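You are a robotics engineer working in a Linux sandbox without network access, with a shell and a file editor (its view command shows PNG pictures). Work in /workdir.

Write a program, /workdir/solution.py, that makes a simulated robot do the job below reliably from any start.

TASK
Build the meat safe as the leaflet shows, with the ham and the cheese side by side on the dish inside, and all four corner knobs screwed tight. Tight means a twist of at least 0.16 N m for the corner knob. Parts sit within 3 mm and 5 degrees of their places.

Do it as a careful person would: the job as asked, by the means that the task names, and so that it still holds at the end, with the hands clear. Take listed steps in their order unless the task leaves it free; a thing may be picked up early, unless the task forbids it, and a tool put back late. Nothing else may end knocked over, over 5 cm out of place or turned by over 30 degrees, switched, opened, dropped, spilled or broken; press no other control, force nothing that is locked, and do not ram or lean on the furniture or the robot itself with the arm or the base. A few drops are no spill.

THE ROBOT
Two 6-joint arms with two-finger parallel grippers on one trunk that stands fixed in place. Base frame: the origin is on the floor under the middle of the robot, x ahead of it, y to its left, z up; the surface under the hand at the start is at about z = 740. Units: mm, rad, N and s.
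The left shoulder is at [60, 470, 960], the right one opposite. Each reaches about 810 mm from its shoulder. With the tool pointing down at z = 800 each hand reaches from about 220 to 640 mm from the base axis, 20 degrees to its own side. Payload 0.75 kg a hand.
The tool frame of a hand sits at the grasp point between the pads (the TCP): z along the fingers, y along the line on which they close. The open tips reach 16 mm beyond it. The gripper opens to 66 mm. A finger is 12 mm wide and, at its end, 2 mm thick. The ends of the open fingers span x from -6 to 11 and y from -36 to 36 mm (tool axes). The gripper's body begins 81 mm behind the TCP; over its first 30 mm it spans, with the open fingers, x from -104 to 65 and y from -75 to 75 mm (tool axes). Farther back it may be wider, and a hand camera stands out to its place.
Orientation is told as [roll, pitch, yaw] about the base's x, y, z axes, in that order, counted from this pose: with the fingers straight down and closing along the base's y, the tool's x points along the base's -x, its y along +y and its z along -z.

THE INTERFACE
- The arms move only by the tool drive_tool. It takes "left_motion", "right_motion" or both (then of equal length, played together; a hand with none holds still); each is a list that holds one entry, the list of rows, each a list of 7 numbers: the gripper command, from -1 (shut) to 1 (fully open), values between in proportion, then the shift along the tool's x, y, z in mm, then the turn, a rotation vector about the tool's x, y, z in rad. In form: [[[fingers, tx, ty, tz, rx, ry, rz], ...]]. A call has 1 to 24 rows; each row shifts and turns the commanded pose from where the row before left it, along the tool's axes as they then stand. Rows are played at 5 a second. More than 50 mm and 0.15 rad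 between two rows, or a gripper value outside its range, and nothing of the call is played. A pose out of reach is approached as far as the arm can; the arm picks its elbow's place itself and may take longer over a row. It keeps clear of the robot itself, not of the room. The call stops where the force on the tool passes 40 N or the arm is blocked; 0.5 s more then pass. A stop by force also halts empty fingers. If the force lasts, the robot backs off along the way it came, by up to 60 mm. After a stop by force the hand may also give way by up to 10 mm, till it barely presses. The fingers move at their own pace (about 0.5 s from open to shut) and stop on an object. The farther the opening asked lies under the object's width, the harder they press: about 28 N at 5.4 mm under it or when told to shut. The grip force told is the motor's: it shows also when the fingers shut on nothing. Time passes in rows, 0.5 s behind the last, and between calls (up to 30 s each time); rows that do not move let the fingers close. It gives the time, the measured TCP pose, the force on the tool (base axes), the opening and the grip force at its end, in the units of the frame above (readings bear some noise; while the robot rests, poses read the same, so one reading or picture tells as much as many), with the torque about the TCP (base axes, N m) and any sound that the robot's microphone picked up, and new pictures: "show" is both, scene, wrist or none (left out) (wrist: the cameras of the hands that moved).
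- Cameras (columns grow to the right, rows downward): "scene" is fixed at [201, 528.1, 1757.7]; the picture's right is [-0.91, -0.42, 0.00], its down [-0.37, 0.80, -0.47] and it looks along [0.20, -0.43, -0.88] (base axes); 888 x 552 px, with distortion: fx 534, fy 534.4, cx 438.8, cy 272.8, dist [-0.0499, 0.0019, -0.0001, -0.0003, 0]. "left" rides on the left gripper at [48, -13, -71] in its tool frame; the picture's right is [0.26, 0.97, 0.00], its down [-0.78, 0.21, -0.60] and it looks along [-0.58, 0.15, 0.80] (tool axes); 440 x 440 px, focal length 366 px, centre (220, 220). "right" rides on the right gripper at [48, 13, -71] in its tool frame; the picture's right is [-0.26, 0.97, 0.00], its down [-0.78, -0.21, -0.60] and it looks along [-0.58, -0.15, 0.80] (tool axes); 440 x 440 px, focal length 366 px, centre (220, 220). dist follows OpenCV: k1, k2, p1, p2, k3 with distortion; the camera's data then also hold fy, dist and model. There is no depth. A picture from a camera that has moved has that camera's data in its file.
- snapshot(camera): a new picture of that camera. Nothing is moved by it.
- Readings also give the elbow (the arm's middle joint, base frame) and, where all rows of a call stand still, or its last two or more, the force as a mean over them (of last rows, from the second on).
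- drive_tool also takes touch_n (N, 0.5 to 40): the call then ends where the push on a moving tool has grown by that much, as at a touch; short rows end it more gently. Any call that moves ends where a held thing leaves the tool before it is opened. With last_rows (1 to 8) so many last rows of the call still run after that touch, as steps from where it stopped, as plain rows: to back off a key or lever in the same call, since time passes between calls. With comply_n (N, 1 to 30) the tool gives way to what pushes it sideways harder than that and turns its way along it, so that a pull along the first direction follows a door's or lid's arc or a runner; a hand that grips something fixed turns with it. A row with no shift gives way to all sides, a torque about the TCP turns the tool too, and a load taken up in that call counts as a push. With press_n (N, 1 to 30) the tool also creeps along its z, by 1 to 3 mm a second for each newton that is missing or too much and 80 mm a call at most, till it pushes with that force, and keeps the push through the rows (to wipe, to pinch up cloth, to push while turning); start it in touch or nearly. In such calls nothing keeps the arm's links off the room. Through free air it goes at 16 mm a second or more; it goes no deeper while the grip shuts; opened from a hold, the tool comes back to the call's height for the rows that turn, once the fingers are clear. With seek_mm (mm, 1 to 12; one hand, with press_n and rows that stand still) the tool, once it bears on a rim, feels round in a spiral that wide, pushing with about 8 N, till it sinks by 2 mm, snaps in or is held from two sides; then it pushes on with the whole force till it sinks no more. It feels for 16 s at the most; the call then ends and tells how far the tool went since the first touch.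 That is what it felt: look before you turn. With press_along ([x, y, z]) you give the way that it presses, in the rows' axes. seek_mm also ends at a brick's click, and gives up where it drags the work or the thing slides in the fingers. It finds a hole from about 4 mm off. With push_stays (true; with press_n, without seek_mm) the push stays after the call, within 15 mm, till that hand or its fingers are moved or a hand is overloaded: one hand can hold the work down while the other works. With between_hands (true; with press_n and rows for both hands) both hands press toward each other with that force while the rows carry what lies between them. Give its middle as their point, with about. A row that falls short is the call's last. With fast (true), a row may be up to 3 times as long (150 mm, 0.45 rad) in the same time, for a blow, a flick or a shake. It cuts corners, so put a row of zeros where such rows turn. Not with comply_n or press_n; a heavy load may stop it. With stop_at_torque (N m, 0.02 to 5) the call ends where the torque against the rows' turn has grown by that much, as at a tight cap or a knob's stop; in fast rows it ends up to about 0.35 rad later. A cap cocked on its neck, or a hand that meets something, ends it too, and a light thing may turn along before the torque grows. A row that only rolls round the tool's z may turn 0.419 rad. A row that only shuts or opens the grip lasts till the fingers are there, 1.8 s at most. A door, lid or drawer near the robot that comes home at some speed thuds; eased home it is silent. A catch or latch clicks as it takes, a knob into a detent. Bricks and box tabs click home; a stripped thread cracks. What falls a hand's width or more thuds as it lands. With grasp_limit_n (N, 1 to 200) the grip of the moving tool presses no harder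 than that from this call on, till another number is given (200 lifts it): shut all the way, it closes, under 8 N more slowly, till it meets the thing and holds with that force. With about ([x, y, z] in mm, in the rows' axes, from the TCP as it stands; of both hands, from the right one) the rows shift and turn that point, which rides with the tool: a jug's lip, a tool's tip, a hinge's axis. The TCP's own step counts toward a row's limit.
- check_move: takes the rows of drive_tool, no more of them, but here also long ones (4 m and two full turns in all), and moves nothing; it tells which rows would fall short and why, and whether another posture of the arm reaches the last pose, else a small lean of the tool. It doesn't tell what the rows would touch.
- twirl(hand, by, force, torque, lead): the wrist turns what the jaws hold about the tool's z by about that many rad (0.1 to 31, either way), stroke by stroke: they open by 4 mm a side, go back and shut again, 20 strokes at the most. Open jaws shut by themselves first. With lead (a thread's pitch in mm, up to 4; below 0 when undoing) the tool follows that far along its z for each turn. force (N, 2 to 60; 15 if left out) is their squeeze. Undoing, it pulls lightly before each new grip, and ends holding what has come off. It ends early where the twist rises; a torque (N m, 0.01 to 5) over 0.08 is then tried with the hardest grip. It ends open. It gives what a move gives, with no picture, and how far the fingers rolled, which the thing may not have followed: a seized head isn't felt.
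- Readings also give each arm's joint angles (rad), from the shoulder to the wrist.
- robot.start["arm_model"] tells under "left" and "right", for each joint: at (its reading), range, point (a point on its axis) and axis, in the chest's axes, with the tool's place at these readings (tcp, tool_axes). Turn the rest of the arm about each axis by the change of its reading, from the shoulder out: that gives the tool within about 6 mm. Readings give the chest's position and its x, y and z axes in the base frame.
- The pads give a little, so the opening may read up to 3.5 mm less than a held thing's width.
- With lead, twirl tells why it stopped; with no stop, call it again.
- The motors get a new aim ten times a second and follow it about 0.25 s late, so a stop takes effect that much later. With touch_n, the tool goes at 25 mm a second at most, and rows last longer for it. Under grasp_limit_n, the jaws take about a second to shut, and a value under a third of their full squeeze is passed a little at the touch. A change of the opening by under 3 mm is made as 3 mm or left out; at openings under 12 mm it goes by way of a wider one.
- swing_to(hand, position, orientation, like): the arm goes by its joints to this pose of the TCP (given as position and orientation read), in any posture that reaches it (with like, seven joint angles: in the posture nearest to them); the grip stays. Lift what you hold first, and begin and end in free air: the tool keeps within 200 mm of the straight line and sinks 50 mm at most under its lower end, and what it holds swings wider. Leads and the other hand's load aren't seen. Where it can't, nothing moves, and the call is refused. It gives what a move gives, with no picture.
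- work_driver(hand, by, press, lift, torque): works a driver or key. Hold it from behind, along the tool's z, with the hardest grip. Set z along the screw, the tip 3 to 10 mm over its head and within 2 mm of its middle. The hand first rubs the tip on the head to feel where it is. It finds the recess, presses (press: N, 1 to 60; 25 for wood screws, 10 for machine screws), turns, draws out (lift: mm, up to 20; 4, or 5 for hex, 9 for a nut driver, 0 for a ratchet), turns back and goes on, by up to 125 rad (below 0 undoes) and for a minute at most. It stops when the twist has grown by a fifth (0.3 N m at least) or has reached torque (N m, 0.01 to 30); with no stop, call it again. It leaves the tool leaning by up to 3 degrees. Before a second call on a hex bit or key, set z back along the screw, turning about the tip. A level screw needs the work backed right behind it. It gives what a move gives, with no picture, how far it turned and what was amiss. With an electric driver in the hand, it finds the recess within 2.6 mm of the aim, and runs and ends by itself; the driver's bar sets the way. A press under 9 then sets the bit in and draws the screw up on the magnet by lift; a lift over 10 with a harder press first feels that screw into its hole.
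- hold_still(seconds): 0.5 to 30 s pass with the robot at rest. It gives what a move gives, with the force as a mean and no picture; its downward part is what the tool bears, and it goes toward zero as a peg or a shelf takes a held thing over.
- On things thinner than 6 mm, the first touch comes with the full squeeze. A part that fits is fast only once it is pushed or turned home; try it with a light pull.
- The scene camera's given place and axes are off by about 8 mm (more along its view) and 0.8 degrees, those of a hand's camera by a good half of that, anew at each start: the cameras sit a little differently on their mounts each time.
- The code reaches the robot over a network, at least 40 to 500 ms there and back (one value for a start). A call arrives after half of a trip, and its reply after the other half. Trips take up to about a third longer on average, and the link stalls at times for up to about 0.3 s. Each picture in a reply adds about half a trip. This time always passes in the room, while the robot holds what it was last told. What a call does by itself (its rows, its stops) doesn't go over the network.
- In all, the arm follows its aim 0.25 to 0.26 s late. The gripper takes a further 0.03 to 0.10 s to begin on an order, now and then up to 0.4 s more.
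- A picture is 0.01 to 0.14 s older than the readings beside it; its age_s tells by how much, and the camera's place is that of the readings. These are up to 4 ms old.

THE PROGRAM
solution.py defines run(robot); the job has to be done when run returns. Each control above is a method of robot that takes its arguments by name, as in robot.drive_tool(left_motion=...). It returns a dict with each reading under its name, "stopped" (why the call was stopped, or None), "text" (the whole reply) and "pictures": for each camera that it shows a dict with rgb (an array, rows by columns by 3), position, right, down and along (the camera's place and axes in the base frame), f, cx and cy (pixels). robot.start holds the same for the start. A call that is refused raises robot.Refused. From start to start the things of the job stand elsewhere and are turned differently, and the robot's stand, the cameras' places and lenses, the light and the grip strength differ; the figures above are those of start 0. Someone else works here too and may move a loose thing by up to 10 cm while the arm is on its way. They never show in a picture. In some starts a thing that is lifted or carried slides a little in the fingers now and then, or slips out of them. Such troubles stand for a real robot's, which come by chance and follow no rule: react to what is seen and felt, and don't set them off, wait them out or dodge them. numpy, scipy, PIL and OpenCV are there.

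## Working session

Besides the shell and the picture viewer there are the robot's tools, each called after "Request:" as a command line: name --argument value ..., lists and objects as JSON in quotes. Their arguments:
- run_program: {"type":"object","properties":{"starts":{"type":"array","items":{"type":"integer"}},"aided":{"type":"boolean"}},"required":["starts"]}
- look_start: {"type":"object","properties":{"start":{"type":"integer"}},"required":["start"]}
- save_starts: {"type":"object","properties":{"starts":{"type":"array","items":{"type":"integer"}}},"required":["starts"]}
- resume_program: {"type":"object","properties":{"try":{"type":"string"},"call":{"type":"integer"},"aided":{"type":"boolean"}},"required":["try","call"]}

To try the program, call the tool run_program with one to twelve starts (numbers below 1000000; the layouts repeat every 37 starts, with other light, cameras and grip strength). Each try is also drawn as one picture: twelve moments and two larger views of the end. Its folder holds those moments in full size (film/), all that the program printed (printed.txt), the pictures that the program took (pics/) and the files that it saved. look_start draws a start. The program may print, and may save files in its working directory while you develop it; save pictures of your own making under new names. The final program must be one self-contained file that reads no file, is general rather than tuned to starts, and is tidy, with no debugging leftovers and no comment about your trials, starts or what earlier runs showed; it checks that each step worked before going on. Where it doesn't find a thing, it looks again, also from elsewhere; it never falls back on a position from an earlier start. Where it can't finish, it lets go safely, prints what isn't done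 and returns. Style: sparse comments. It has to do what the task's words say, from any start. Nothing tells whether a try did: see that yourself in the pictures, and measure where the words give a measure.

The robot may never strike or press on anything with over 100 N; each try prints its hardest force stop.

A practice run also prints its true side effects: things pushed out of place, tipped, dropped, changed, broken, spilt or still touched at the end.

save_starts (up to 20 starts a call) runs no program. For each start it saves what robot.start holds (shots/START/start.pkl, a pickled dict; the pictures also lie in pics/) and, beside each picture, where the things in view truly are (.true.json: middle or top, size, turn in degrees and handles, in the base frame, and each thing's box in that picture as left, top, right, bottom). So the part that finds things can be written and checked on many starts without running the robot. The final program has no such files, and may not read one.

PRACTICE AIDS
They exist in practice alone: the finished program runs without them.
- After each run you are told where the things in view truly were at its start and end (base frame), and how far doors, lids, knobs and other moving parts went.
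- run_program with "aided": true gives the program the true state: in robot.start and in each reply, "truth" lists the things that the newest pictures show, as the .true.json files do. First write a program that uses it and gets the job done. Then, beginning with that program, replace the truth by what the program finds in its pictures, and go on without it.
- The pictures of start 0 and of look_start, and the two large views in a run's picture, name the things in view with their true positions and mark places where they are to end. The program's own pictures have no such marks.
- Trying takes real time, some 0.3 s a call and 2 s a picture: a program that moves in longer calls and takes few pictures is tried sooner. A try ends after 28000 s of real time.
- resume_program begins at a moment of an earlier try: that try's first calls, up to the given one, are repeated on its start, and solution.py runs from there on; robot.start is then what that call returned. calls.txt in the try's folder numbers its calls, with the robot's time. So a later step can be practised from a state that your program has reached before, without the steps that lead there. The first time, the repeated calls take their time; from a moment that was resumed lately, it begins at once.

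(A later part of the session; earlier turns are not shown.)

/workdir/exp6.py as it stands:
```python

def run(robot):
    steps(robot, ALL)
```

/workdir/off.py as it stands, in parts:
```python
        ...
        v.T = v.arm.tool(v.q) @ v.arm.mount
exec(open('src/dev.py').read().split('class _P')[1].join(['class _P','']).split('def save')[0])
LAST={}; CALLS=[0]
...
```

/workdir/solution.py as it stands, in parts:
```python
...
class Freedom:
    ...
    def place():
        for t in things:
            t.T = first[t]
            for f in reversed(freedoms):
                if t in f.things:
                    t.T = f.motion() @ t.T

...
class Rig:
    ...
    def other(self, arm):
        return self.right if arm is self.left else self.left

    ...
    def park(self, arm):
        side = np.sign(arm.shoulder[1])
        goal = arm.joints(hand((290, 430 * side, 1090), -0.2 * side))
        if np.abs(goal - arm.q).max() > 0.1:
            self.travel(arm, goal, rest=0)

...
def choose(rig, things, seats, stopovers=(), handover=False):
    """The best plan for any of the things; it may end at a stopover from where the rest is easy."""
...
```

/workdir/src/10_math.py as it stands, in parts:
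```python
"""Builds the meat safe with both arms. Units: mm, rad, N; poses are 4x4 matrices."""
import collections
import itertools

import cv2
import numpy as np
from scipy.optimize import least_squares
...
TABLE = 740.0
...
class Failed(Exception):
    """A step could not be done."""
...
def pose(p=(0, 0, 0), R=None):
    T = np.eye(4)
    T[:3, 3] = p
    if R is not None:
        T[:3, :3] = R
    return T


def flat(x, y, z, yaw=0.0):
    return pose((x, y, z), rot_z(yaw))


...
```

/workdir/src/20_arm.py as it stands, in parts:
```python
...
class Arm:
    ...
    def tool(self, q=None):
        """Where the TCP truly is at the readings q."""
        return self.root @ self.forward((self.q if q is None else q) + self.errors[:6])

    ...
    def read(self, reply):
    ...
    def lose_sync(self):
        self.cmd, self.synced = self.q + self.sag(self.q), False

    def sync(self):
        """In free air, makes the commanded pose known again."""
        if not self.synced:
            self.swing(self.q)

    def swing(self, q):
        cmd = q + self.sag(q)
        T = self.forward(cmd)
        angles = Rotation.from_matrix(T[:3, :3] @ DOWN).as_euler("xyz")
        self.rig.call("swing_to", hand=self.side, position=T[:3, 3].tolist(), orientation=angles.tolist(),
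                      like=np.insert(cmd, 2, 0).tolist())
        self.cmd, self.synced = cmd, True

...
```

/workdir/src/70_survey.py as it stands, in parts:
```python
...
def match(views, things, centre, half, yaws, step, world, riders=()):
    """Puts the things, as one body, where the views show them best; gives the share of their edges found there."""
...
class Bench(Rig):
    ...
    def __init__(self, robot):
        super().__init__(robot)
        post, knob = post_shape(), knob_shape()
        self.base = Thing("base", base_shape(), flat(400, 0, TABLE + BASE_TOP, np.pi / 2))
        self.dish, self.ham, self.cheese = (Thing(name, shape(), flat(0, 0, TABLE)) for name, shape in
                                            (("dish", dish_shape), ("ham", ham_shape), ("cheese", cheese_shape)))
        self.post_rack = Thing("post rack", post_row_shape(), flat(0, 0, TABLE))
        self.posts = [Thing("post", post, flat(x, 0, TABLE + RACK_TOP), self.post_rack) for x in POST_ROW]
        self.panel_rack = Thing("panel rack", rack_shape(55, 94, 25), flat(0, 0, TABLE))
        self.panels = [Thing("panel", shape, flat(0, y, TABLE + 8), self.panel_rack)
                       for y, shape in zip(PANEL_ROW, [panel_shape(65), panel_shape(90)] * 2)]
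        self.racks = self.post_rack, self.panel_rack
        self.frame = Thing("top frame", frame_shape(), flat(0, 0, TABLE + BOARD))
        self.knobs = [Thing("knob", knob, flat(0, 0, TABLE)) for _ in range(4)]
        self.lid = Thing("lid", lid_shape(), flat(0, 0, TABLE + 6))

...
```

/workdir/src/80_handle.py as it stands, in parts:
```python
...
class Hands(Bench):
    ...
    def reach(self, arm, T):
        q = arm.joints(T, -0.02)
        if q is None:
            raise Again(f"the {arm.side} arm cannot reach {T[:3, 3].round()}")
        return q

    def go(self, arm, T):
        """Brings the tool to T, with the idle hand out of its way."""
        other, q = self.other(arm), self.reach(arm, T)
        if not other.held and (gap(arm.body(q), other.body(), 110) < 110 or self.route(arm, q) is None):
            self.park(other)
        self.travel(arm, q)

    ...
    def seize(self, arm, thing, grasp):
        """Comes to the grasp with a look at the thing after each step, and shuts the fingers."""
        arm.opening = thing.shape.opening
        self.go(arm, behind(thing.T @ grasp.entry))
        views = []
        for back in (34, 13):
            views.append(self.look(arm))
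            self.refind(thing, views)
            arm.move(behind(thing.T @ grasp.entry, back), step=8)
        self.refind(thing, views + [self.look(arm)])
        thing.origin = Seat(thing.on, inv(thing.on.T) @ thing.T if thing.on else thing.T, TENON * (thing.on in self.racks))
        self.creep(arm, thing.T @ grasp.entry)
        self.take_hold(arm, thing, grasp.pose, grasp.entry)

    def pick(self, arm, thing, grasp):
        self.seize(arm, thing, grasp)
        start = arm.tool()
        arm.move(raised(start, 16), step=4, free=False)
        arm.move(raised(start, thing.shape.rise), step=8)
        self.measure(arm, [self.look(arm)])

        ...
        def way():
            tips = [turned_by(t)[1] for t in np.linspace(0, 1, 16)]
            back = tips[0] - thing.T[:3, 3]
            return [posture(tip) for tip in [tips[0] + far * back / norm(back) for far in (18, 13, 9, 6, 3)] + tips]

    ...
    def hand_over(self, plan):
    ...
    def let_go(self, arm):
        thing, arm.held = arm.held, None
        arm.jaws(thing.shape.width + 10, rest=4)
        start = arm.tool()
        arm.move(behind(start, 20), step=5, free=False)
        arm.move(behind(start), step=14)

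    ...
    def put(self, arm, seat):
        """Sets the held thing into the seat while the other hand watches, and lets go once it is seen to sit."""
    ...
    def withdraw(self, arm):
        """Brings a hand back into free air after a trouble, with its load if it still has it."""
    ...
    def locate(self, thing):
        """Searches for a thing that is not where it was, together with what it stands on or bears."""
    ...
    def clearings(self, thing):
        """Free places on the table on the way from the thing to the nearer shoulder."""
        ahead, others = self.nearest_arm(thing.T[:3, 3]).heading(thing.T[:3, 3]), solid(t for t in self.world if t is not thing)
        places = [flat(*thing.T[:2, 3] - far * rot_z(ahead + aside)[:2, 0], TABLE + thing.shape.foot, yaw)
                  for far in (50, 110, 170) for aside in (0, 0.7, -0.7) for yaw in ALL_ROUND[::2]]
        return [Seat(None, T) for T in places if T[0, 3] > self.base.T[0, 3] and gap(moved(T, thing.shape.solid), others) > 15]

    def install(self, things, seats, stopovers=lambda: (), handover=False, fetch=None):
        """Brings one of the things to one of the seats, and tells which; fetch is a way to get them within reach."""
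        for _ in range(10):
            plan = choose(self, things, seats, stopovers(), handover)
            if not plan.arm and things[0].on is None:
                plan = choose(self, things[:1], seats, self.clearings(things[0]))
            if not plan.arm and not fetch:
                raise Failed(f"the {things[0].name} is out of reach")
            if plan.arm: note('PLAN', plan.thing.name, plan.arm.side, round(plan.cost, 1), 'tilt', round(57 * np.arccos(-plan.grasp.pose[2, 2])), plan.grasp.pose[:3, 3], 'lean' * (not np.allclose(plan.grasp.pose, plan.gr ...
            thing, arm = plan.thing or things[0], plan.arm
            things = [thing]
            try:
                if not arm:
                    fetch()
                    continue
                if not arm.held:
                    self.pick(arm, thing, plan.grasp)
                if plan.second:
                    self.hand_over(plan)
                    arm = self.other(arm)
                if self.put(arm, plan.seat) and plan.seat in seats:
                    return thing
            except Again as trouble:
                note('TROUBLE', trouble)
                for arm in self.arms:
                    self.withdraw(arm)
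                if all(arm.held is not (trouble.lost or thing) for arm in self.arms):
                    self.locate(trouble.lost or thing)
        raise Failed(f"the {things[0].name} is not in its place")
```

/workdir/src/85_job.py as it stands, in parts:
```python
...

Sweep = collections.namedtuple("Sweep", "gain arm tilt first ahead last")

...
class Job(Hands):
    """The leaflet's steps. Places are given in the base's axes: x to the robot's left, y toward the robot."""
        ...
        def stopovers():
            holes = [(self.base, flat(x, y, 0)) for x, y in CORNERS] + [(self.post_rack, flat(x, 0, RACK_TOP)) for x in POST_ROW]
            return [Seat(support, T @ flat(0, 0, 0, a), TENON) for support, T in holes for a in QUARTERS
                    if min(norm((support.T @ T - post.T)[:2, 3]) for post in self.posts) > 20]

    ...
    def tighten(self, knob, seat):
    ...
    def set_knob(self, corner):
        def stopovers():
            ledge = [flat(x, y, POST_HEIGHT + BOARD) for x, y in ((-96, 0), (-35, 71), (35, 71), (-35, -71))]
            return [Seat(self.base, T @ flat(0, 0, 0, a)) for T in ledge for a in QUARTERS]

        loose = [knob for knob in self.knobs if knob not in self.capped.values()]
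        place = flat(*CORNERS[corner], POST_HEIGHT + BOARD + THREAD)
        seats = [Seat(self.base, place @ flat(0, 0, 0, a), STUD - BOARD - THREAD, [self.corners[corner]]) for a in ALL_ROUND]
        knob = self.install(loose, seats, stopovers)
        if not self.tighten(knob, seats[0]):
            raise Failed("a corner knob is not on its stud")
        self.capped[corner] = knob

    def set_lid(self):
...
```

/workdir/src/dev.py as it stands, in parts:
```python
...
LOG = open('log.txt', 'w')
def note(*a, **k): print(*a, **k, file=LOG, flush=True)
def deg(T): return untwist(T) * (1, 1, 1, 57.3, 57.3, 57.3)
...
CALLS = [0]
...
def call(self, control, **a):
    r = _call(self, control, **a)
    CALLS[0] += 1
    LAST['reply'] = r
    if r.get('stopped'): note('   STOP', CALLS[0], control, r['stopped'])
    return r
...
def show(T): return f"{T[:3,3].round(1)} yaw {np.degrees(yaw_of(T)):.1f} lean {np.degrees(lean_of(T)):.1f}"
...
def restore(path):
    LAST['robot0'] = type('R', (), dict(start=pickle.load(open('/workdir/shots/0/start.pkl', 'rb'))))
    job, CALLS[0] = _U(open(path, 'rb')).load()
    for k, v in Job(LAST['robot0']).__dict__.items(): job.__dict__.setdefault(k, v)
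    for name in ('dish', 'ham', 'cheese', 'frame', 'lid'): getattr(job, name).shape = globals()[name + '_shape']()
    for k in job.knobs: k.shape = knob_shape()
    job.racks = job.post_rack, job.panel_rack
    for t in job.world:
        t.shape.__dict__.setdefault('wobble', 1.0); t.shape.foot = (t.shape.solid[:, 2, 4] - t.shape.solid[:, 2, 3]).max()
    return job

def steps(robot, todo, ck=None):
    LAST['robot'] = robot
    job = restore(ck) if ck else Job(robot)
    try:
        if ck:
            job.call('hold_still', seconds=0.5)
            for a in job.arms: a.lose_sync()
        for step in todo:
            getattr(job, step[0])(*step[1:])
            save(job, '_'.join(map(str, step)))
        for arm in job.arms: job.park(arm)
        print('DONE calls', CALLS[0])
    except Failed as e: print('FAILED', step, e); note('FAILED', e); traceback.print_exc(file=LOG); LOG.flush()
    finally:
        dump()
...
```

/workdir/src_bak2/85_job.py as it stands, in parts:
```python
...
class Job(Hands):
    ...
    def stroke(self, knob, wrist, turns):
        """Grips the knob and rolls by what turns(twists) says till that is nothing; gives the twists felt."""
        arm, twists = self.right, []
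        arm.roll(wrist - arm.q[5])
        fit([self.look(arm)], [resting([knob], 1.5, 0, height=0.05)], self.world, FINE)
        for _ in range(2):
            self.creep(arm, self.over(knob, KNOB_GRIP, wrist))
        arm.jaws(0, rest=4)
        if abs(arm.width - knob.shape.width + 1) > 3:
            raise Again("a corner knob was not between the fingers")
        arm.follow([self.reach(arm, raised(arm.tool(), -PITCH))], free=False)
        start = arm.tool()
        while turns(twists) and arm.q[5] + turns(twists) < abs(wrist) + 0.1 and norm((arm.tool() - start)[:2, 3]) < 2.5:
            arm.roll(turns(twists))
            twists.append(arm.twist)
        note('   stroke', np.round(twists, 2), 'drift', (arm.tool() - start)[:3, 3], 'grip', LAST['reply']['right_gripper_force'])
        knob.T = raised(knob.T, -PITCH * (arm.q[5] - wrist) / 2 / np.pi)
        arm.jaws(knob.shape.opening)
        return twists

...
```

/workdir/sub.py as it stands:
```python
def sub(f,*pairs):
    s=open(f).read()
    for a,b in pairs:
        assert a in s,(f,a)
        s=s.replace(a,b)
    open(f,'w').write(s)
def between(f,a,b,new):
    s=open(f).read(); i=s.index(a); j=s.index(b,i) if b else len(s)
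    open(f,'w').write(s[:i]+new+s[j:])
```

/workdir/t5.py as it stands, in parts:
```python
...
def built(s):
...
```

```bash
cd /workdir && python3 - <<'E'
from sub import *
f='src/80_handle.py'
between(f,'    def install(self',None,'''    def recover(self, thing):
        for arm in self.arms:
            self.withdraw(arm)
        if all(arm.held is not thing for arm in self.arms):
            self.locate(thing)

    def carry_out(self, plan):
        arm = plan.arm
        note('PLAN', plan.thing.name, plan.arm.side, round(plan.cost, 1), 'tilt', round(57 * np.arccos(-plan.grasp.pose[2, 2])), plan.grasp.pose[:3, 3], 'lean' * (not np.allclose(plan.grasp.pose, plan.grasp.pose if plan.grasp.entry is None else plan.grasp.entry)), 'handover' if plan.second else '', 'to', plan.seat.place[:3, 3], 'call', CALLS[0])
        if not arm.held:
            self.pick(arm, plan.thing, plan.grasp)
        if plan.second:
            self.hand_over(plan)
            arm = self.other(arm)
        return self.put(arm, plan.seat)

    def install(self, things, seats, stopovers=lambda: (), handover=False, fetch=None):
        """Brings one of the things to one of the seats, and tells which; fetch is a way to get them within reach."""
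        lost = None
        for _ in range(10):
            try:
                if lost:
                    self.recover(lost)
                lost, plan = None, choose(self, things, seats, stopovers(), handover)
                if not plan.arm and things[0].on is None:
                    plan = choose(self, things[:1], seats, self.clearings(things[0]))
                if plan.arm:
                    things = [plan.thing]
                    if self.carry_out(plan) and plan.seat in seats:
                        return plan.thing
                elif fetch:
                    fetch()
                else:
                    raise Failed(f"the {things[0].name} is out of reach")
            except Again as trouble:
                note('TROUBLE', trouble)
                lost = trouble.lost or lost or things[0]
        raise Failed(f"the {things[0].name} is not in its place")

    def set_down(self, arm):
        """Lowers the held thing till it rests on whatever is below, and lets go."""
        row = [-1.0, *map(float, -10 * arm.tool()[2, :3]), 0, 0, 0]
        self.call("drive_tool", **{arm.side + "_motion": [[row] * 24]}, touch_n=12)
        arm.lose_sync()
        self.let_go(arm)

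    def clear(self):
        """Puts back what the hands still hold, and takes them out of the way."""
        for arm in self.arms:
            with suppress(Failed):
                self.withdraw(arm)
                if arm.held:
                    self.install([arm.held], [arm.held.origin], handover=True)
        for arm in self.arms:
            with suppress(Failed):
                if arm.held:
                    self.set_down(arm)
                self.park(arm)
''')
sub(f,("TENON * (thing.on in self.racks))","TENON * (thing in self.posts + self.panels))"))
sub('src/70_survey.py',("        self.racks = self.post_rack, self.panel_rack\n",""))
sub('src/dev.py',("    job.racks = job.post_rack, job.panel_rack\n",""),
("""        for arm in job.arms: job.park(arm)
        print('DONE calls', CALLS[0])
    except Failed as e: print('FAILED', step, e); note('FAILED', e); traceback.print_exc(file=LOG); LOG.flush()
""","""        job.clear()
        print('DONE calls', CALLS[0])
    except Failed as e: print('FAILED', step, e); note('FAILED', e); traceback.print_exc(file=LOG); LOG.flush(); job.clear()
"""))
sub('src/10_math.py',("import collections\nimport itertools\n","import collections\nimport itertools\nfrom contextlib import suppress\nfrom functools import partial\n"))
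sub('src/20_arm.py',("""            self.swing(self.q)
""","""            with suppress(Again):
                self.swing(self.q)
"""))
sub('src/85_job.py',('''        knob = self.install(loose, seats, stopovers)
        if not self.tighten(knob, seats[0]):
            raise Failed("a corner knob is not on its stud")
        self.capped[corner] = knob
''','''        for _ in range(2):
            knob = self.install(loose, seats, stopovers)
            if self.tighten(knob, seats[0]):
                self.capped[corner] = knob
                return
            knob.T, knob.on, loose = flat(*knob.T[:2, 3], TABLE), None, [knob]
            self.locate(knob)
        raise Failed("a corner knob is not on its stud")
'''))
open('src/90_run.py','w').write('''

def run(robot):
    job = Job(robot)
    steps = [("finding the parts", job.survey), ("the dish", job.set_dish), ("the ham", job.set_ham), ("the cheese", job.set_cheese),
             *((f"the {CORNER_NAMES[k]} post", partial(job.set_post, k)) for k in (2, 3, 1, 0)),
             *((f"the {SIDE_NAMES[k]} panel", partial(job.set_panel, k)) for k in (3, 2, 0, 1)),
             ("the top frame", job.set_frame),
             *((f"the {CORNER_NAMES[k]} knob", partial(job.set_knob, k)) for k in (3, 2, 0, 1)),
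             ("the lid", job.set_lid)]
    try:
        while steps:
            steps[0][1]()
            steps.pop(0)
        print("The meat safe is built.")
    except Failed as failure:
        print(f"Stopped because {failure}. Not done: {', '.join(name for name, _ in steps)}.")
    finally:
        job.clear()
''')
sub('src/85_job.py',('''Sweep = collections''','''CORNER_NAMES = ("near left", "near right", "far right", "far left")
SIDE_NAMES = ("left", "near", "right", "far")
Sweep = collections'''))
open('final.py','w').write('''# builds the final solution.py (no dev code)
import glob, re, ast
s=''.join(open(f).read() for f in sorted(glob.glob('src/[1-9]*.py')))
out=[l for l in s.split('\\n') if not re.match(r'\\s*(note\\(|self\\.misses = |n = len\\(twists\\))', l)]
s='\\n'.join(out)
ast.parse(s)
for w in ('note(','CALLS','LAST','deg(','show(','.index for'): assert w not in s,w
open('solution.py','w').write(s)
print(len(out),'lines; longest',max(map(len,out)))
''')
E
python3 final.py; cat off.py | grep -n "1-8"; ./mk.sh exp6.py
```

```text
1897 lines; longest 151
4:for f in sorted(glob.glob('src/[1-8]*.py')): exec(compile(open(f).read(), f, 'exec'))
```

Request:
run_program --starts '[100,101,102,103,104,106,107,108,109,110,111,112]'

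```text
start 100: the program ran to its end; ended at 710 s after 327 calls; force stops 0; side effects: none; picture: runs/036_start100/film.png
truly, at the start (base frame, mm): safe base middle [379.0, 90.0, 754.0], turned -86.0 degrees; larder dish middle [560.0, 118.0, 749.0], turned -90.0 degrees; piece of ham middle [577.0, -83.0, 759.0], turned -164.0 degrees; small cheese middle [697.0, -140.0, 758.0], turned 162.0 degrees; corner post middle [308.0, 257.0, 829.0], turned -90.0 degrees; corner post middle [368.0, 257.0, 829.0], turned -180.0 degrees; corner post middle [428.0, 257.0, 829.0], turned -90.0 degrees; corner post middle [488.0, 258.0, 829.0], turned 0.0 degrees; long mesh panel middle [440.0, 507.0, 810.0], turned -7.0 degrees; short mesh panel middle [434.0, 460.0, 810.0], turned -7.0 degrees; long mesh panel middle [428.0, 412.0, 810.0], turned -7.0 degrees; short mesh panel middle [422.0, 365.0, 810.0], turned -7.0 degrees; top frame middle [405.0, -171.0, 746.0], turned -93.0 degrees; mesh lid middle [749.0, -307.0, 759.0], turned 4.0 degrees; corner knob middle [380.0, -339.0, 750.0], turned -85.0 degrees; corner knob middle [304.0, -430.0, 750.0], turned -53.0 degrees
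truly, at the end (base frame, mm): safe base middle [379.0, 90.0, 754.0], turned -86.0 degrees; larder dish middle [380.0, 90.0, 774.0], turned 94.0 degrees; piece of ham middle [551.0, -125.0, 759.0], turned -155.0 degrees; small cheese middle [697.0, -140.0, 758.0], turned 162.0 degrees; corner post middle [308.0, 257.0, 829.0], turned -90.0 degrees; corner post middle [428.0, 257.0, 829.0], turned -90.0 degrees; corner post middle [488.0, 258.0, 829.0], turned 0.0 degrees; long mesh panel middle [440.0, 507.0, 810.0], turned -7.0 degrees; short mesh panel middle [434.0, 460.0, 810.0], turned -7.0 degrees; long mesh panel middle [428.0, 412.0, 810.0], turned -7.0 degrees; short mesh panel middle [422.0, 365.0, 810.0], turned -7.0 degrees; top frame middle [405.0, -171.0, 746.0], turned -93.0 degrees; mesh lid middle [749.0, -307.0, 759.0], turned 4.0 degrees; corner knob middle [380.0, -339.0, 750.0], turned -85.0 degrees; corner knob middle [304.0, -430.0, 750.0], turned -53.0 degrees; corner knob middle [443.0, -368.0, 750.0], turned 157.0 degrees
FAILED ('set_ham',) the ham is not in its place

start 101: the program ran to its end; ended at 2069 s after 1259 calls; force stops 0; side effects: none; picture: runs/036_start101/film.png
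truly, at the start (base frame, mm): safe base middle [404.0, 55.0, 754.0], turned -92.0 degrees; larder dish middle [587.0, 83.0, 749.0], turned -103.0 degrees; piece of ham middle [580.0, -77.0, 759.0], turned 129.0 degrees; small cheese middle [551.0, -247.0, 758.0], turned -145.0 degrees; corner post middle [358.0, 250.0, 829.0], turned -85.0 degrees; corner post middle [418.0, 255.0, 829.0], turned -175.0 degrees; corner post middle [477.0, 260.0, 829.0], turned -85.0 degrees; corner post middle [537.0, 264.0, 829.0], turned 5.0 degrees; long mesh panel middle [459.0, 481.0, 810.0], turned 25.0 degrees; short mesh panel middle [480.0, 438.0, 810.0], turned 25.0 degrees; long mesh panel middle [500.0, 394.0, 810.0], turned 25.0 degrees; short mesh panel middle [521.0, 351.0, 810.0], turned 25.0 degrees; top frame middle [391.0, -215.0, 746.0], turned -88.0 degrees; mesh lid middle [708.0, -304.0, 759.0], turned 159.0 degrees; corner knob middle [315.0, -379.0, 750.0], turned -49.0 degrees; corner knob middle [301.0, -458.0, 750.0], turned 132.0 degrees
truly, at the end (base frame, mm): safe base middle [401.0, 58.0, 754.0], turned -90.0 degrees; larder dish middle [401.0, 58.0, 774.0], turned -90.0 degrees; piece of ham middle [400.0, 93.0, 788.0], turned -90.0 degrees; small cheese middle [403.0, 23.0, 787.0], turned 146.0 degrees; corner post middle [472.0, 155.0, 834.0], turned -179.0 degrees; corner post middle [328.0, 155.0, 834.0], turned -90.0 degrees; corner post middle [473.0, -39.0, 834.0], turned 90.0 degrees; corner post middle [329.0, -39.0, 834.0], turned 1.0 degrees; long mesh panel middle [459.0, 481.0, 810.0], turned 25.0 degrees; short mesh panel middle [385.0, 92.0, 809.0], turned -59.0 degrees; long mesh panel middle [473.0, 57.0, 831.0], turned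 -90.0 degrees; short mesh panel middle [402.0, -39.0, 831.0], turned -180.0 degrees; top frame middle [391.0, -215.0, 746.0], turned -88.0 degrees; mesh lid middle [708.0, -304.0, 759.0], turned 159.0 degrees; corner knob middle [315.0, -379.0, 750.0], turned -49.0 degrees; corner knob middle [301.0, -458.0, 750.0], turned 132.0 degrees
FAILED ('set_panel', 0) the panel is not to be seen

start 102: the program ran to its end; ended at 2161 s after 1560 calls; force stops 0; side effects: none; picture: runs/036_start102/film.png
truly, at the start (base frame, mm): safe base middle [357.0, 50.0, 754.0], turned -85.0 degrees; larder dish middle [577.0, 77.0, 749.0], turned -68.0 degrees; piece of ham middle [617.0, -75.0, 759.0], turned 150.0 degrees; small cheese middle [614.0, -211.0, 758.0], turned 94.0 degrees; corner post middle [344.0, 221.0, 829.0], turned -87.0 degrees; corner post middle [404.0, 224.0, 829.0], turned -177.0 degrees; corner post middle [464.0, 228.0, 829.0], turned -87.0 degrees; corner post middle [524.0, 232.0, 829.0], turned 3.0 degrees; long mesh panel middle [427.0, 492.0, 810.0], turned 24.0 degrees; short mesh panel middle [446.0, 448.0, 810.0], turned 24.0 degrees; long mesh panel middle [465.0, 404.0, 810.0], turned 24.0 degrees; short mesh panel middle [484.0, 360.0, 810.0], turned 24.0 degrees; top frame middle [416.0, -221.0, 746.0], turned -98.0 degrees; mesh lid middle [611.0, -471.0, 759.0], turned 5.0 degrees; corner knob middle [391.0, -397.0, 750.0], turned 28.0 degrees; corner knob middle [390.0, -546.0, 750.0], turned -98.0 degrees
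truly, at the end (base frame, mm): safe base middle [359.0, 49.0, 754.0], turned -86.0 degrees; larder dish middle [358.0, 50.0, 774.0], turned -86.0 degrees; piece of ham middle [355.0, 83.0, 788.0], turned 94.0 degrees; small cheese middle [361.0, 13.0, 787.0], turned 166.0 degrees; corner post middle [438.0, -42.0, 834.0], turned -176.0 degrees; corner post middle [423.0, 152.0, 834.0], turned -176.0 degrees; corner post middle [294.0, -53.0, 834.0], turned 4.0 degrees; corner post middle [280.0, 140.0, 834.0], turned -86.0 degrees; long mesh panel middle [426.0, 492.0, 810.0], turned 24.0 degrees; short mesh panel middle [446.0, 448.0, 810.0], turned 24.0 degrees; long mesh panel middle [633.0, 488.0, 743.0], turned -14.0 degrees; short mesh panel middle [484.0, 360.0, 810.0], turned 24.0 degrees; top frame middle [416.0, -221.0, 746.0], turned -98.0 degrees; mesh lid middle [611.0, -471.0, 759.0], turned 5.0 degrees; corner knob middle [391.0, -397.0, 750.0], turned 28.0 degrees; corner knob middle [390.0, -546.0, 750.0], turned -98.0 degrees
FAILED ('set_panel', 3) the panel is out of reach

start 103: the program ran to its end; ended at 2241 s after 1380 calls; force stops 0; side effects: none; picture: runs/036_start103/film.png
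truly, at the start (base frame, mm): safe base middle [460.0, -110.0, 754.0], turned -92.0 degrees; larder dish middle [649.0, -49.0, 749.0], turned -79.0 degrees; piece of ham middle [660.0, -199.0, 759.0], turned 119.0 degrees; small cheese middle [598.0, -289.0, 758.0], turned -104.0 degrees; corner post middle [404.0, 103.0, 829.0], turned -93.0 degrees; corner post middle [464.0, 99.0, 829.0], turned 177.0 degrees; corner post middle [523.0, 96.0, 829.0], turned -93.0 degrees; corner post middle [583.0, 92.0, 829.0], turned -3.0 degrees; long mesh panel middle [506.0, 328.0, 810.0], turned 24.0 degrees; short mesh panel middle [526.0, 284.0, 810.0], turned 24.0 degrees; long mesh panel middle [546.0, 240.0, 810.0], turned 24.0 degrees; short mesh panel middle [566.0, 196.0, 810.0], turned 24.0 degrees; top frame middle [433.0, -376.0, 746.0], turned -87.0 degrees; mesh lid middle [729.0, -437.0, 759.0], turned -160.0 degrees; corner knob middle [425.0, -578.0, 750.0], turned 34.0 degrees; corner knob middle [550.0, -579.0, 750.0], turned 116.0 degrees
truly, at the end (base frame, mm): safe base middle [459.0, -110.0, 754.0], turned -91.0 degrees; larder dish middle [459.0, -111.0, 774.0], turned -92.0 degrees; piece of ham middle [461.0, -75.0, 788.0], turned 88.0 degrees; small cheese middle [457.0, -147.0, 787.0], turned 12.0 degrees; corner post middle [533.0, -15.0, 834.0], turned 176.0 degrees; corner post middle [529.0, -209.0, 834.0], turned 86.0 degrees; corner post middle [384.0, -206.0, 834.0], turned -4.0 degrees; corner post middle [390.0, -11.0, 834.0], turned -92.0 degrees; short mesh panel middle [462.0, -13.0, 831.0], turned 178.0 degrees; long mesh panel middle [531.0, -112.0, 831.0], turned -91.0 degrees; short mesh panel middle [457.0, -207.0,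 831.0], turned 179.0 degrees; top frame middle [459.0, -110.0, 900.0], turned 89.0 degrees; mesh lid middle [819.0, -462.0, 759.0], turned -157.0 degrees; corner knob middle [384.0, -206.0, 916.0], turned 102.0 degrees; corner knob middle [533.0, -15.0, 917.0], turned 68.0 degrees; corner knob middle [390.0, -11.0, 916.0], turned -52.0 degrees
FAILED ('set_lid',) the lid is out of reach

start 104: the program ran to its end; ended at 2271 s after 1211 calls; force stops 0; side effects: none; picture: runs/036_start104/film.png
truly, at the start (base frame, mm): safe base middle [360.0, -40.0, 754.0], turned -87.0 degrees; larder dish middle [551.0, -44.0, 749.0], turned 104.0 degrees; piece of ham middle [486.0, -219.0, 759.0], turned -113.0 degrees; small cheese middle [516.0, -320.0, 758.0], turned -67.0 degrees; corner post middle [278.0, 120.0, 829.0], turned -89.0 degrees; corner post middle [338.0, 121.0, 829.0], turned -179.0 degrees; corner post middle [398.0, 122.0, 829.0], turned -89.0 degrees; corner post middle [458.0, 122.0, 829.0], turned 1.0 degrees; long mesh panel middle [368.0, 343.0, 810.0], turned 28.0 degrees; short mesh panel middle [390.0, 301.0, 810.0], turned 28.0 degrees; long mesh panel middle [413.0, 258.0, 810.0], turned 28.0 degrees; short mesh panel middle [435.0, 216.0, 810.0], turned 28.0 degrees; top frame middle [320.0, -311.0, 746.0], turned -91.0 degrees; mesh lid middle [615.0, -464.0, 759.0], turned -21.0 degrees; corner knob middle [285.0, -520.0, 750.0], turned 117.0 degrees; corner knob middle [380.0, -563.0, 750.0], turned 26.0 degrees
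truly, at the end (base frame, mm): safe base middle [360.0, -40.0, 754.0], turned -87.0 degrees; larder dish middle [359.0, -40.0, 774.0], turned 93.0 degrees; piece of ham middle [359.0, -5.0, 788.0], turned 93.0 degrees; small cheese middle [364.0, -75.0, 787.0], turned 0.0 degrees; corner post middle [426.0, 61.0, 834.0], turned -180.0 degrees; corner post middle [437.0, -133.0, 834.0], turned 90.0 degrees; corner post middle [283.0, 53.0, 834.0], turned -90.0 degrees; corner post middle [294.0, -139.0, 834.0], turned 2.0 degrees; long mesh panel middle [288.0, -43.0, 831.0], turned -86.0 degrees; short mesh panel middle [355.0, 57.0, 831.0], turned 3.0 degrees; long mesh panel middle [432.0, -35.0, 831.0], turned -86.0 degrees; short mesh panel middle [365.0, -136.0, 831.0], turned -177.0 degrees; top frame middle [360.0, -39.0, 900.0], turned 93.0 degrees; mesh lid middle [360.0, -40.0, 918.0], turned 94.0 degrees; corner knob middle [294.0, -139.0, 917.0], turned -28.0 degrees; corner knob middle [283.0, 53.0, 917.0], turned 60.0 degrees
DONE calls 1211

start 106: the program ran to its end; ended at 2379 s after 1400 calls; force stops 0; side effects: none; picture: runs/036_start106/film.png
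truly, at the start (base frame, mm): safe base middle [431.0, 19.0, 754.0], turned -91.0 degrees; larder dish middle [595.0, 52.0, 749.0], turned -91.0 degrees; piece of ham middle [616.0, -166.0, 759.0], turned 17.0 degrees; small cheese middle [640.0, -293.0, 758.0], turned 141.0 degrees; corner post middle [385.0, 178.0, 829.0], turned -90.0 degrees; corner post middle [445.0, 178.0, 829.0], turned -180.0 degrees; corner post middle [505.0, 178.0, 829.0], turned -90.0 degrees; corner post middle [565.0, 178.0, 829.0], turned 0.0 degrees; long mesh panel middle [568.0, 396.0, 810.0], turned -17.0 degrees; short mesh panel middle [554.0, 350.0, 810.0], turned -17.0 degrees; long mesh panel middle [541.0, 304.0, 810.0], turned -17.0 degrees; short mesh panel middle [527.0, 258.0, 810.0], turned -17.0 degrees; top frame middle [430.0, -270.0, 746.0], turned -94.0 degrees; mesh lid middle [751.0, -441.0, 759.0], turned -99.0 degrees; corner knob middle [369.0, -438.0, 750.0], turned -153.0 degrees; corner knob middle [438.0, -528.0, 750.0], turned 15.0 degrees
truly, at the end (base frame, mm): safe base middle [430.0, 18.0, 754.0], turned -92.0 degrees; larder dish middle [430.0, 19.0, 774.0], turned -92.0 degrees; piece of ham middle [430.0, 53.0, 788.0], turned -93.0 degrees; small cheese middle [430.0, -17.0, 787.0], turned -151.0 degrees; corner post middle [499.0, -81.0, 834.0], turned 86.0 degrees; corner post middle [361.0, 117.0, 834.0], turned -95.0 degrees; corner post middle [356.0, -77.0, 834.0], turned -4.0 degrees; long mesh panel middle [502.0, 16.0, 831.0], turned -92.0 degrees; short mesh panel middle [434.0, 115.0, 831.0], turned -2.0 degrees; long mesh panel middle [358.0, 21.0, 831.0], turned -92.0 degrees; short mesh panel middle [427.0, -79.0, 831.0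], turned 178.0 degrees; top frame middle [429.0, 19.0, 900.0], turned 88.0 degrees; mesh lid middle [429.0, 19.0, 918.0], turned -91.0 degrees; corner knob middle [361.0, 117.0, 916.0], turned -33.0 degrees; corner knob middle [356.0, -77.0, 916.0], turned 63.0 degrees; corner knob middle [499.0, -81.0, 916.0], turned -73.0 degrees
DONE calls 1400

start 107: the program ran to its end; ended at 209 s after 77 calls; force stops 0; side effects: none; picture: runs/036_start107/film.png
truly, at the start (base frame, mm): safe base middle [391.0, -44.0, 754.0], turned -93.0 degrees; larder dish middle [589.0, 2.0, 749.0], turned -86.0 degrees; piece of ham middle [528.0, -258.0, 759.0], turned 89.0 degrees; small cheese middle [613.0, -341.0, 758.0], turned -178.0 degrees; corner post middle [324.0, 129.0, 829.0], turned -92.0 degrees; corner post middle [384.0, 126.0, 829.0], turned 178.0 degrees; corner post middle [444.0, 124.0, 829.0], turned -92.0 degrees; corner post middle [504.0, 122.0, 829.0], turned -2.0 degrees; long mesh panel middle [467.0, 352.0, 810.0], turned -4.0 degrees; short mesh panel middle [463.0, 304.0, 810.0], turned -4.0 degrees; long mesh panel middle [459.0, 256.0, 810.0], turned -4.0 degrees; short mesh panel middle [456.0, 208.0, 810.0], turned -4.0 degrees; top frame middle [363.0, -312.0, 746.0], turned -92.0 degrees; mesh lid middle [592.0, -496.0, 759.0], turned 89.0 degrees; corner knob middle [425.0, -489.0, 750.0], turned 153.0 degrees; corner knob middle [359.0, -603.0, 750.0], turned 154.0 degrees
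truly, at the end (base frame, mm): safe base middle [391.0, -44.0, 754.0], turned -93.0 degrees; larder dish middle [589.0, 2.0, 749.0], turned -86.0 degrees; piece of ham middle [528.0, -258.0, 759.0], turned 89.0 degrees; small cheese middle [613.0, -341.0, 758.0], turned -178.0 degrees; corner post middle [324.0, 129.0, 829.0], turned -92.0 degrees; corner post middle [384.0, 126.0, 829.0], turned 178.0 degrees; corner post middle [444.0, 124.0, 829.0], turned -92.0 degrees; corner post middle [504.0, 122.0, 829.0], turned -2.0 degrees; long mesh panel middle [467.0, 352.0, 810.0], turned -4.0 degrees; short mesh panel middle [463.0, 304.0, 810.0], turned -4.0 degrees; long mesh panel middle [459.0, 256.0, 810.0], turned -4.0 degrees; short mesh panel middle [456.0, 208.0, 810.0], turned -4.0 degrees; top frame middle [363.0, -312.0, 746.0], turned -92.0 degrees; mesh lid middle [592.0, -496.0, 759.0], turned 89.0 degrees; corner knob middle [425.0, -489.0, 750.0], turned 153.0 degrees; corner knob middle [359.0, -603.0, 750.0], turned 154.0 degrees
FAILED ('survey',) the lid is not to be seen

start 108: the program ran to its end; ended at 2388 s after 1385 calls; force stops 0; side effects: none; picture: runs/036_start108/film.png
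truly, at the start (base frame, mm): safe base middle [453.0, -98.0, 754.0], turned -87.0 degrees; larder dish middle [628.0, -115.0, 749.0], turned -94.0 degrees; piece of ham middle [577.0, -351.0, 759.0], turned -168.0 degrees; small cheese middle [724.0, -398.0, 758.0], turned -91.0 degrees; corner post middle [376.0, 80.0, 829.0], turned -95.0 degrees; corner post middle [436.0, 75.0, 829.0], turned 175.0 degrees; corner post middle [496.0, 70.0, 829.0], turned -95.0 degrees; corner post middle [556.0, 64.0, 829.0], turned -5.0 degrees; long mesh panel middle [478.0, 313.0, 810.0], turned -7.0 degrees; short mesh panel middle [473.0, 265.0, 810.0], turned -7.0 degrees; long mesh panel middle [467.0, 217.0, 810.0], turned -7.0 degrees; short mesh panel middle [462.0, 170.0, 810.0], turned -7.0 degrees; top frame middle [424.0, -362.0, 746.0], turned -93.0 degrees; mesh lid middle [723.0, -578.0, 759.0], turned 137.0 degrees; corner knob middle [488.0, -534.0, 750.0], turned -93.0 degrees; corner knob middle [341.0, -576.0, 750.0], turned -73.0 degrees
truly, at the end (base frame, mm): safe base middle [453.0, -98.0, 754.0], turned -87.0 degrees; larder dish middle [453.0, -98.0, 774.0], turned -87.0 degrees; piece of ham middle [451.0, -63.0, 788.0], turned -88.0 degrees; small cheese middle [455.0, -134.0, 787.0], turned 39.0 degrees; corner post middle [521.0, 2.0, 834.0], turned -179.0 degrees; corner post middle [530.0, -192.0, 834.0], turned 91.0 degrees; corner post middle [386.0, -198.0, 834.0], turned 0.0 degrees; corner post middle [377.0, -5.0, 834.0], turned -90.0 degrees; long mesh panel middle [381.0, -101.0, 831.0], turned -87.0 degrees; short mesh panel middle [449.0, -1.0, 831.0], turned 3.0 degrees; long mesh panel middle [525.0, -94.0, 831.0], turned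 -87.0 degrees; short mesh panel middle [458.0, -195.0, 831.0], turned -177.0 degrees; top frame middle [454.0, -98.0, 900.0], turned 93.0 degrees; mesh lid middle [453.0, -98.0, 918.0], turned -87.0 degrees; corner knob middle [377.0, -5.0, 916.0], turned -157.0 degrees; corner knob middle [386.0, -198.0, 917.0], turned 18.0 degrees
DONE calls 1385

start 109: the program ran to its end; ended at 646 s after 323 calls; force stops 0; side effects: none; picture: runs/036_start109/film.png
truly, at the start (base frame, mm): safe base middle [402.0, 16.0, 754.0], turned -88.0 degrees; larder dish middle [599.0, 58.0, 749.0], turned -95.0 degrees; piece of ham middle [634.0, -138.0, 759.0], turned -142.0 degrees; small cheese middle [553.0, -268.0, 758.0], turned -144.0 degrees; corner post middle [307.0, 194.0, 829.0], turned -95.0 degrees; corner post middle [367.0, 189.0, 829.0], turned 175.0 degrees; corner post middle [426.0, 184.0, 829.0], turned -95.0 degrees; corner post middle [486.0, 180.0, 829.0], turned -5.0 degrees; long mesh panel middle [475.0, 434.0, 810.0], turned -18.0 degrees; short mesh panel middle [460.0, 388.0, 810.0], turned -18.0 degrees; long mesh panel middle [445.0, 343.0, 810.0], turned -18.0 degrees; short mesh panel middle [431.0, 297.0, 810.0], turned -18.0 degrees; top frame middle [397.0, -263.0, 746.0], turned -96.0 degrees; mesh lid middle [740.0, -346.0, 759.0], turned -86.0 degrees; corner knob middle [277.0, -482.0, 750.0], turned 74.0 degrees; corner knob middle [610.0, -398.0, 750.0], turned -159.0 degrees
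truly, at the end (base frame, mm): safe base middle [402.0, 16.0, 754.0], turned -88.0 degrees; larder dish middle [402.0, 16.0, 774.0], turned -88.0 degrees; piece of ham middle [645.0, -136.0, 759.0], turned -143.0 degrees; small cheese middle [553.0, -268.0, 758.0], turned -144.0 degrees; corner post middle [307.0, 194.0, 829.0], turned -95.0 degrees; corner post middle [367.0, 189.0, 829.0], turned 175.0 degrees; corner post middle [426.0, 184.0, 829.0], turned -95.0 degrees; corner post middle [486.0, 180.0, 829.0], turned -5.0 degrees; long mesh panel middle [475.0, 434.0, 810.0], turned -18.0 degrees; short mesh panel middle [460.0, 388.0, 810.0], turned -18.0 degrees; long mesh panel middle [445.0, 343.0, 810.0], turned -18.0 degrees; short mesh panel middle [431.0, 297.0, 810.0], turned -18.0 degrees; top frame middle [397.0, -263.0, 746.0], turned -96.0 degrees; mesh lid middle [740.0, -346.0, 759.0], turned -86.0 degrees; corner knob middle [277.0, -482.0, 750.0], turned 74.0 degrees; corner knob middle [428.0, -475.0, 750.0], turned -65.0 degrees
FAILED ('set_ham',) the ham is not in its place

start 110: the program ran to its end; ended at 3895 s after 2543 calls; force stops 0; side effects: none; picture: runs/036_start110/film.png
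truly, at the start (base frame, mm): safe base middle [379.0, 7.0, 754.0], turned -102.0 degrees; larder dish middle [578.0, -13.0, 749.0], turned -92.0 degrees; piece of ham middle [562.0, -140.0, 759.0], turned 99.0 degrees; small cheese middle [591.0, -238.0, 758.0], turned -100.0 degrees; corner post middle [321.0, 185.0, 829.0], turned -87.0 degrees; corner post middle [381.0, 188.0, 829.0], turned -177.0 degrees; corner post middle [441.0, 191.0, 829.0], turned -87.0 degrees; corner post middle [501.0, 194.0, 829.0], turned 3.0 degrees; long mesh panel middle [462.0, 436.0, 810.0], turned -24.0 degrees; short mesh panel middle [443.0, 392.0, 810.0], turned -24.0 degrees; long mesh panel middle [424.0, 348.0, 810.0], turned -24.0 degrees; short mesh panel middle [404.0, 304.0, 810.0], turned -24.0 degrees; top frame middle [402.0, -275.0, 746.0], turned -89.0 degrees; mesh lid middle [734.0, -365.0, 759.0], turned 87.0 degrees; corner knob middle [289.0, -460.0, 750.0], turned -45.0 degrees; corner knob middle [426.0, -540.0, 750.0], turned -148.0 degrees
truly, at the end (base frame, mm): safe base middle [381.0, 5.0, 754.0], turned -101.0 degrees; larder dish middle [380.0, 5.0, 774.0], turned -101.0 degrees; piece of ham middle [388.0, 39.0, 788.0], turned 78.0 degrees; small cheese middle [376.0, -29.0, 787.0], turned 11.0 degrees; corner post middle [433.0, -103.0, 834.0], turned -11.0 degrees; corner post middle [470.0, 87.0, 834.0], turned 169.0 degrees; corner post middle [288.0, -75.0, 835.0], turned -11.0 degrees; corner post middle [328.0, 114.0, 834.0], turned -101.0 degrees; long mesh panel middle [452.0, -8.0, 831.0], turned -100.0 degrees; short mesh panel middle [319.0, -63.0, 845.0], turned 93.0 degrees; long mesh panel middle [424.0, 348.0, 810.0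], turned -24.0 degrees; short mesh panel middle [405.0, 304.0, 810.0], turned -24.0 degrees; top frame middle [402.0, -275.0, 746.0], turned -89.0 degrees; mesh lid middle [734.0, -365.0, 759.0], turned 87.0 degrees; corner knob middle [289.0, -460.0, 750.0], turned -45.0 degrees; corner knob middle [426.0, -540.0, 750.0], turned -148.0 degrees
FAILED ('set_panel', 2) the panel is not in its place

start 111: the program ran to its end; ended at 667 s after 321 calls; force stops 0; side effects: none; picture: runs/036_start111/film.png
truly, at the start (base frame, mm): safe base middle [375.0, 69.0, 754.0], turned -88.0 degrees; larder dish middle [608.0, 68.0, 749.0], turned -82.0 degrees; piece of ham middle [635.0, -78.0, 759.0], turned -5.0 degrees; small cheese middle [608.0, -222.0, 758.0], turned -171.0 degrees; corner post middle [359.0, 231.0, 829.0], turned -90.0 degrees; corner post middle [419.0, 231.0, 829.0], turned -180.0 degrees; corner post middle [479.0, 231.0, 829.0], turned -90.0 degrees; corner post middle [539.0, 231.0, 829.0], turned 0.0 degrees; long mesh panel middle [435.0, 438.0, 810.0], turned 2.0 degrees; short mesh panel middle [437.0, 390.0, 810.0], turned 2.0 degrees; long mesh panel middle [439.0, 342.0, 810.0], turned 2.0 degrees; short mesh panel middle [441.0, 294.0, 810.0], turned 2.0 degrees; top frame middle [383.0, -214.0, 746.0], turned -98.0 degrees; mesh lid middle [621.0, -412.0, 759.0], turned 39.0 degrees; corner knob middle [346.0, -374.0, 750.0], turned 147.0 degrees; corner knob middle [277.0, -401.0, 750.0], turned -40.0 degrees
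truly, at the end (base frame, mm): safe base middle [375.0, 69.0, 754.0], turned -88.0 degrees; larder dish middle [374.0, 70.0, 774.0], turned -88.0 degrees; piece of ham middle [624.0, -18.0, 759.0], turned -19.0 degrees; small cheese middle [608.0, -222.0, 758.0], turned -171.0 degrees; corner post middle [359.0, 231.0, 829.0], turned -90.0 degrees; corner post middle [419.0, 231.0, 829.0], turned -180.0 degrees; corner post middle [479.0, 231.0, 829.0], turned -90.0 degrees; corner post middle [539.0, 231.0, 829.0], turned 0.0 degrees; long mesh panel middle [435.0, 438.0, 810.0], turned 2.0 degrees; long mesh panel middle [439.0, 342.0, 810.0], turned 2.0 degrees; short mesh panel middle [441.0, 294.0, 810.0], turned 2.0 degrees; top frame middle [383.0, -214.0, 746.0], turned -98.0 degrees; mesh lid middle [621.0, -412.0, 759.0], turned 39.0 degrees; corner knob middle [346.0, -374.0, 750.0], turned 147.0 degrees; corner knob middle [277.0, -401.0, 750.0], turned -40.0 degrees; corner knob middle [469.0, -385.0, 750.0], turned 67.0 degrees
FAILED ('set_ham',) the ham is not in its place

start 112: the program ran to its end; ended at 2210 s after 1304 calls; force stops 0; side effects: none; picture: runs/036_start112/film.png
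truly, at the start (base frame, mm): safe base middle [359.0, 56.0, 754.0], turned -96.0 degrees; larder dish middle [540.0, 82.0, 749.0], turned 90.0 degrees; piece of ham middle [550.0, -94.0, 759.0], turned -93.0 degrees; small cheese middle [472.0, -170.0, 758.0], turned 94.0 degrees; corner post middle [314.0, 225.0, 829.0], turned -81.0 degrees; corner post middle [373.0, 234.0, 829.0], turned -171.0 degrees; corner post middle [433.0, 243.0, 829.0], turned -81.0 degrees; corner post middle [492.0, 252.0, 829.0], turned 9.0 degrees; long mesh panel middle [415.0, 492.0, 810.0], turned -4.0 degrees; short mesh panel middle [412.0, 444.0, 810.0], turned -4.0 degrees; long mesh panel middle [408.0, 397.0, 810.0], turned -4.0 degrees; short mesh panel middle [404.0, 349.0, 810.0], turned -4.0 degrees; top frame middle [333.0, -214.0, 746.0], turned -90.0 degrees; mesh lid middle [631.0, -332.0, 759.0], turned -166.0 degrees; corner knob middle [311.0, -368.0, 750.0], turned 49.0 degrees; corner knob middle [324.0, -532.0, 750.0], turned -65.0 degrees
truly, at the end (base frame, mm): safe base middle [359.0, 56.0, 754.0], turned -96.0 degrees; larder dish middle [358.0, 57.0, 774.0], turned 84.0 degrees; piece of ham middle [363.0, 90.0, 788.0], turned 85.0 degrees; small cheese middle [356.0, 22.0, 787.0], turned 144.0 degrees; corner post middle [441.0, 145.0, 834.0], turned 171.0 degrees; corner post middle [298.0, 160.0, 834.0], turned -99.0 degrees; corner post middle [420.0, -49.0, 834.0], turned 82.0 degrees; corner post middle [276.0, -32.0, 834.0], turned -8.0 degrees; long mesh panel middle [287.0, 65.0, 831.0], turned -96.0 degrees; short mesh panel middle [370.0, 152.0, 831.0], turned 174.0 degrees; long mesh panel middle [430.0, 48.0, 831.0], turned 84.0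 degrees; short mesh panel middle [348.0, -40.0, 831.0], turned 173.0 degrees; top frame middle [359.0, 56.0, 900.0], turned 84.0 degrees; mesh lid middle [359.0, 57.0, 918.0], turned -96.0 degrees; corner knob middle [298.0, 160.0, 916.0], turned 1.0 degrees; corner knob middle [276.0, -32.0, 917.0], turned -151.0 degrees
DONE calls 1304
```

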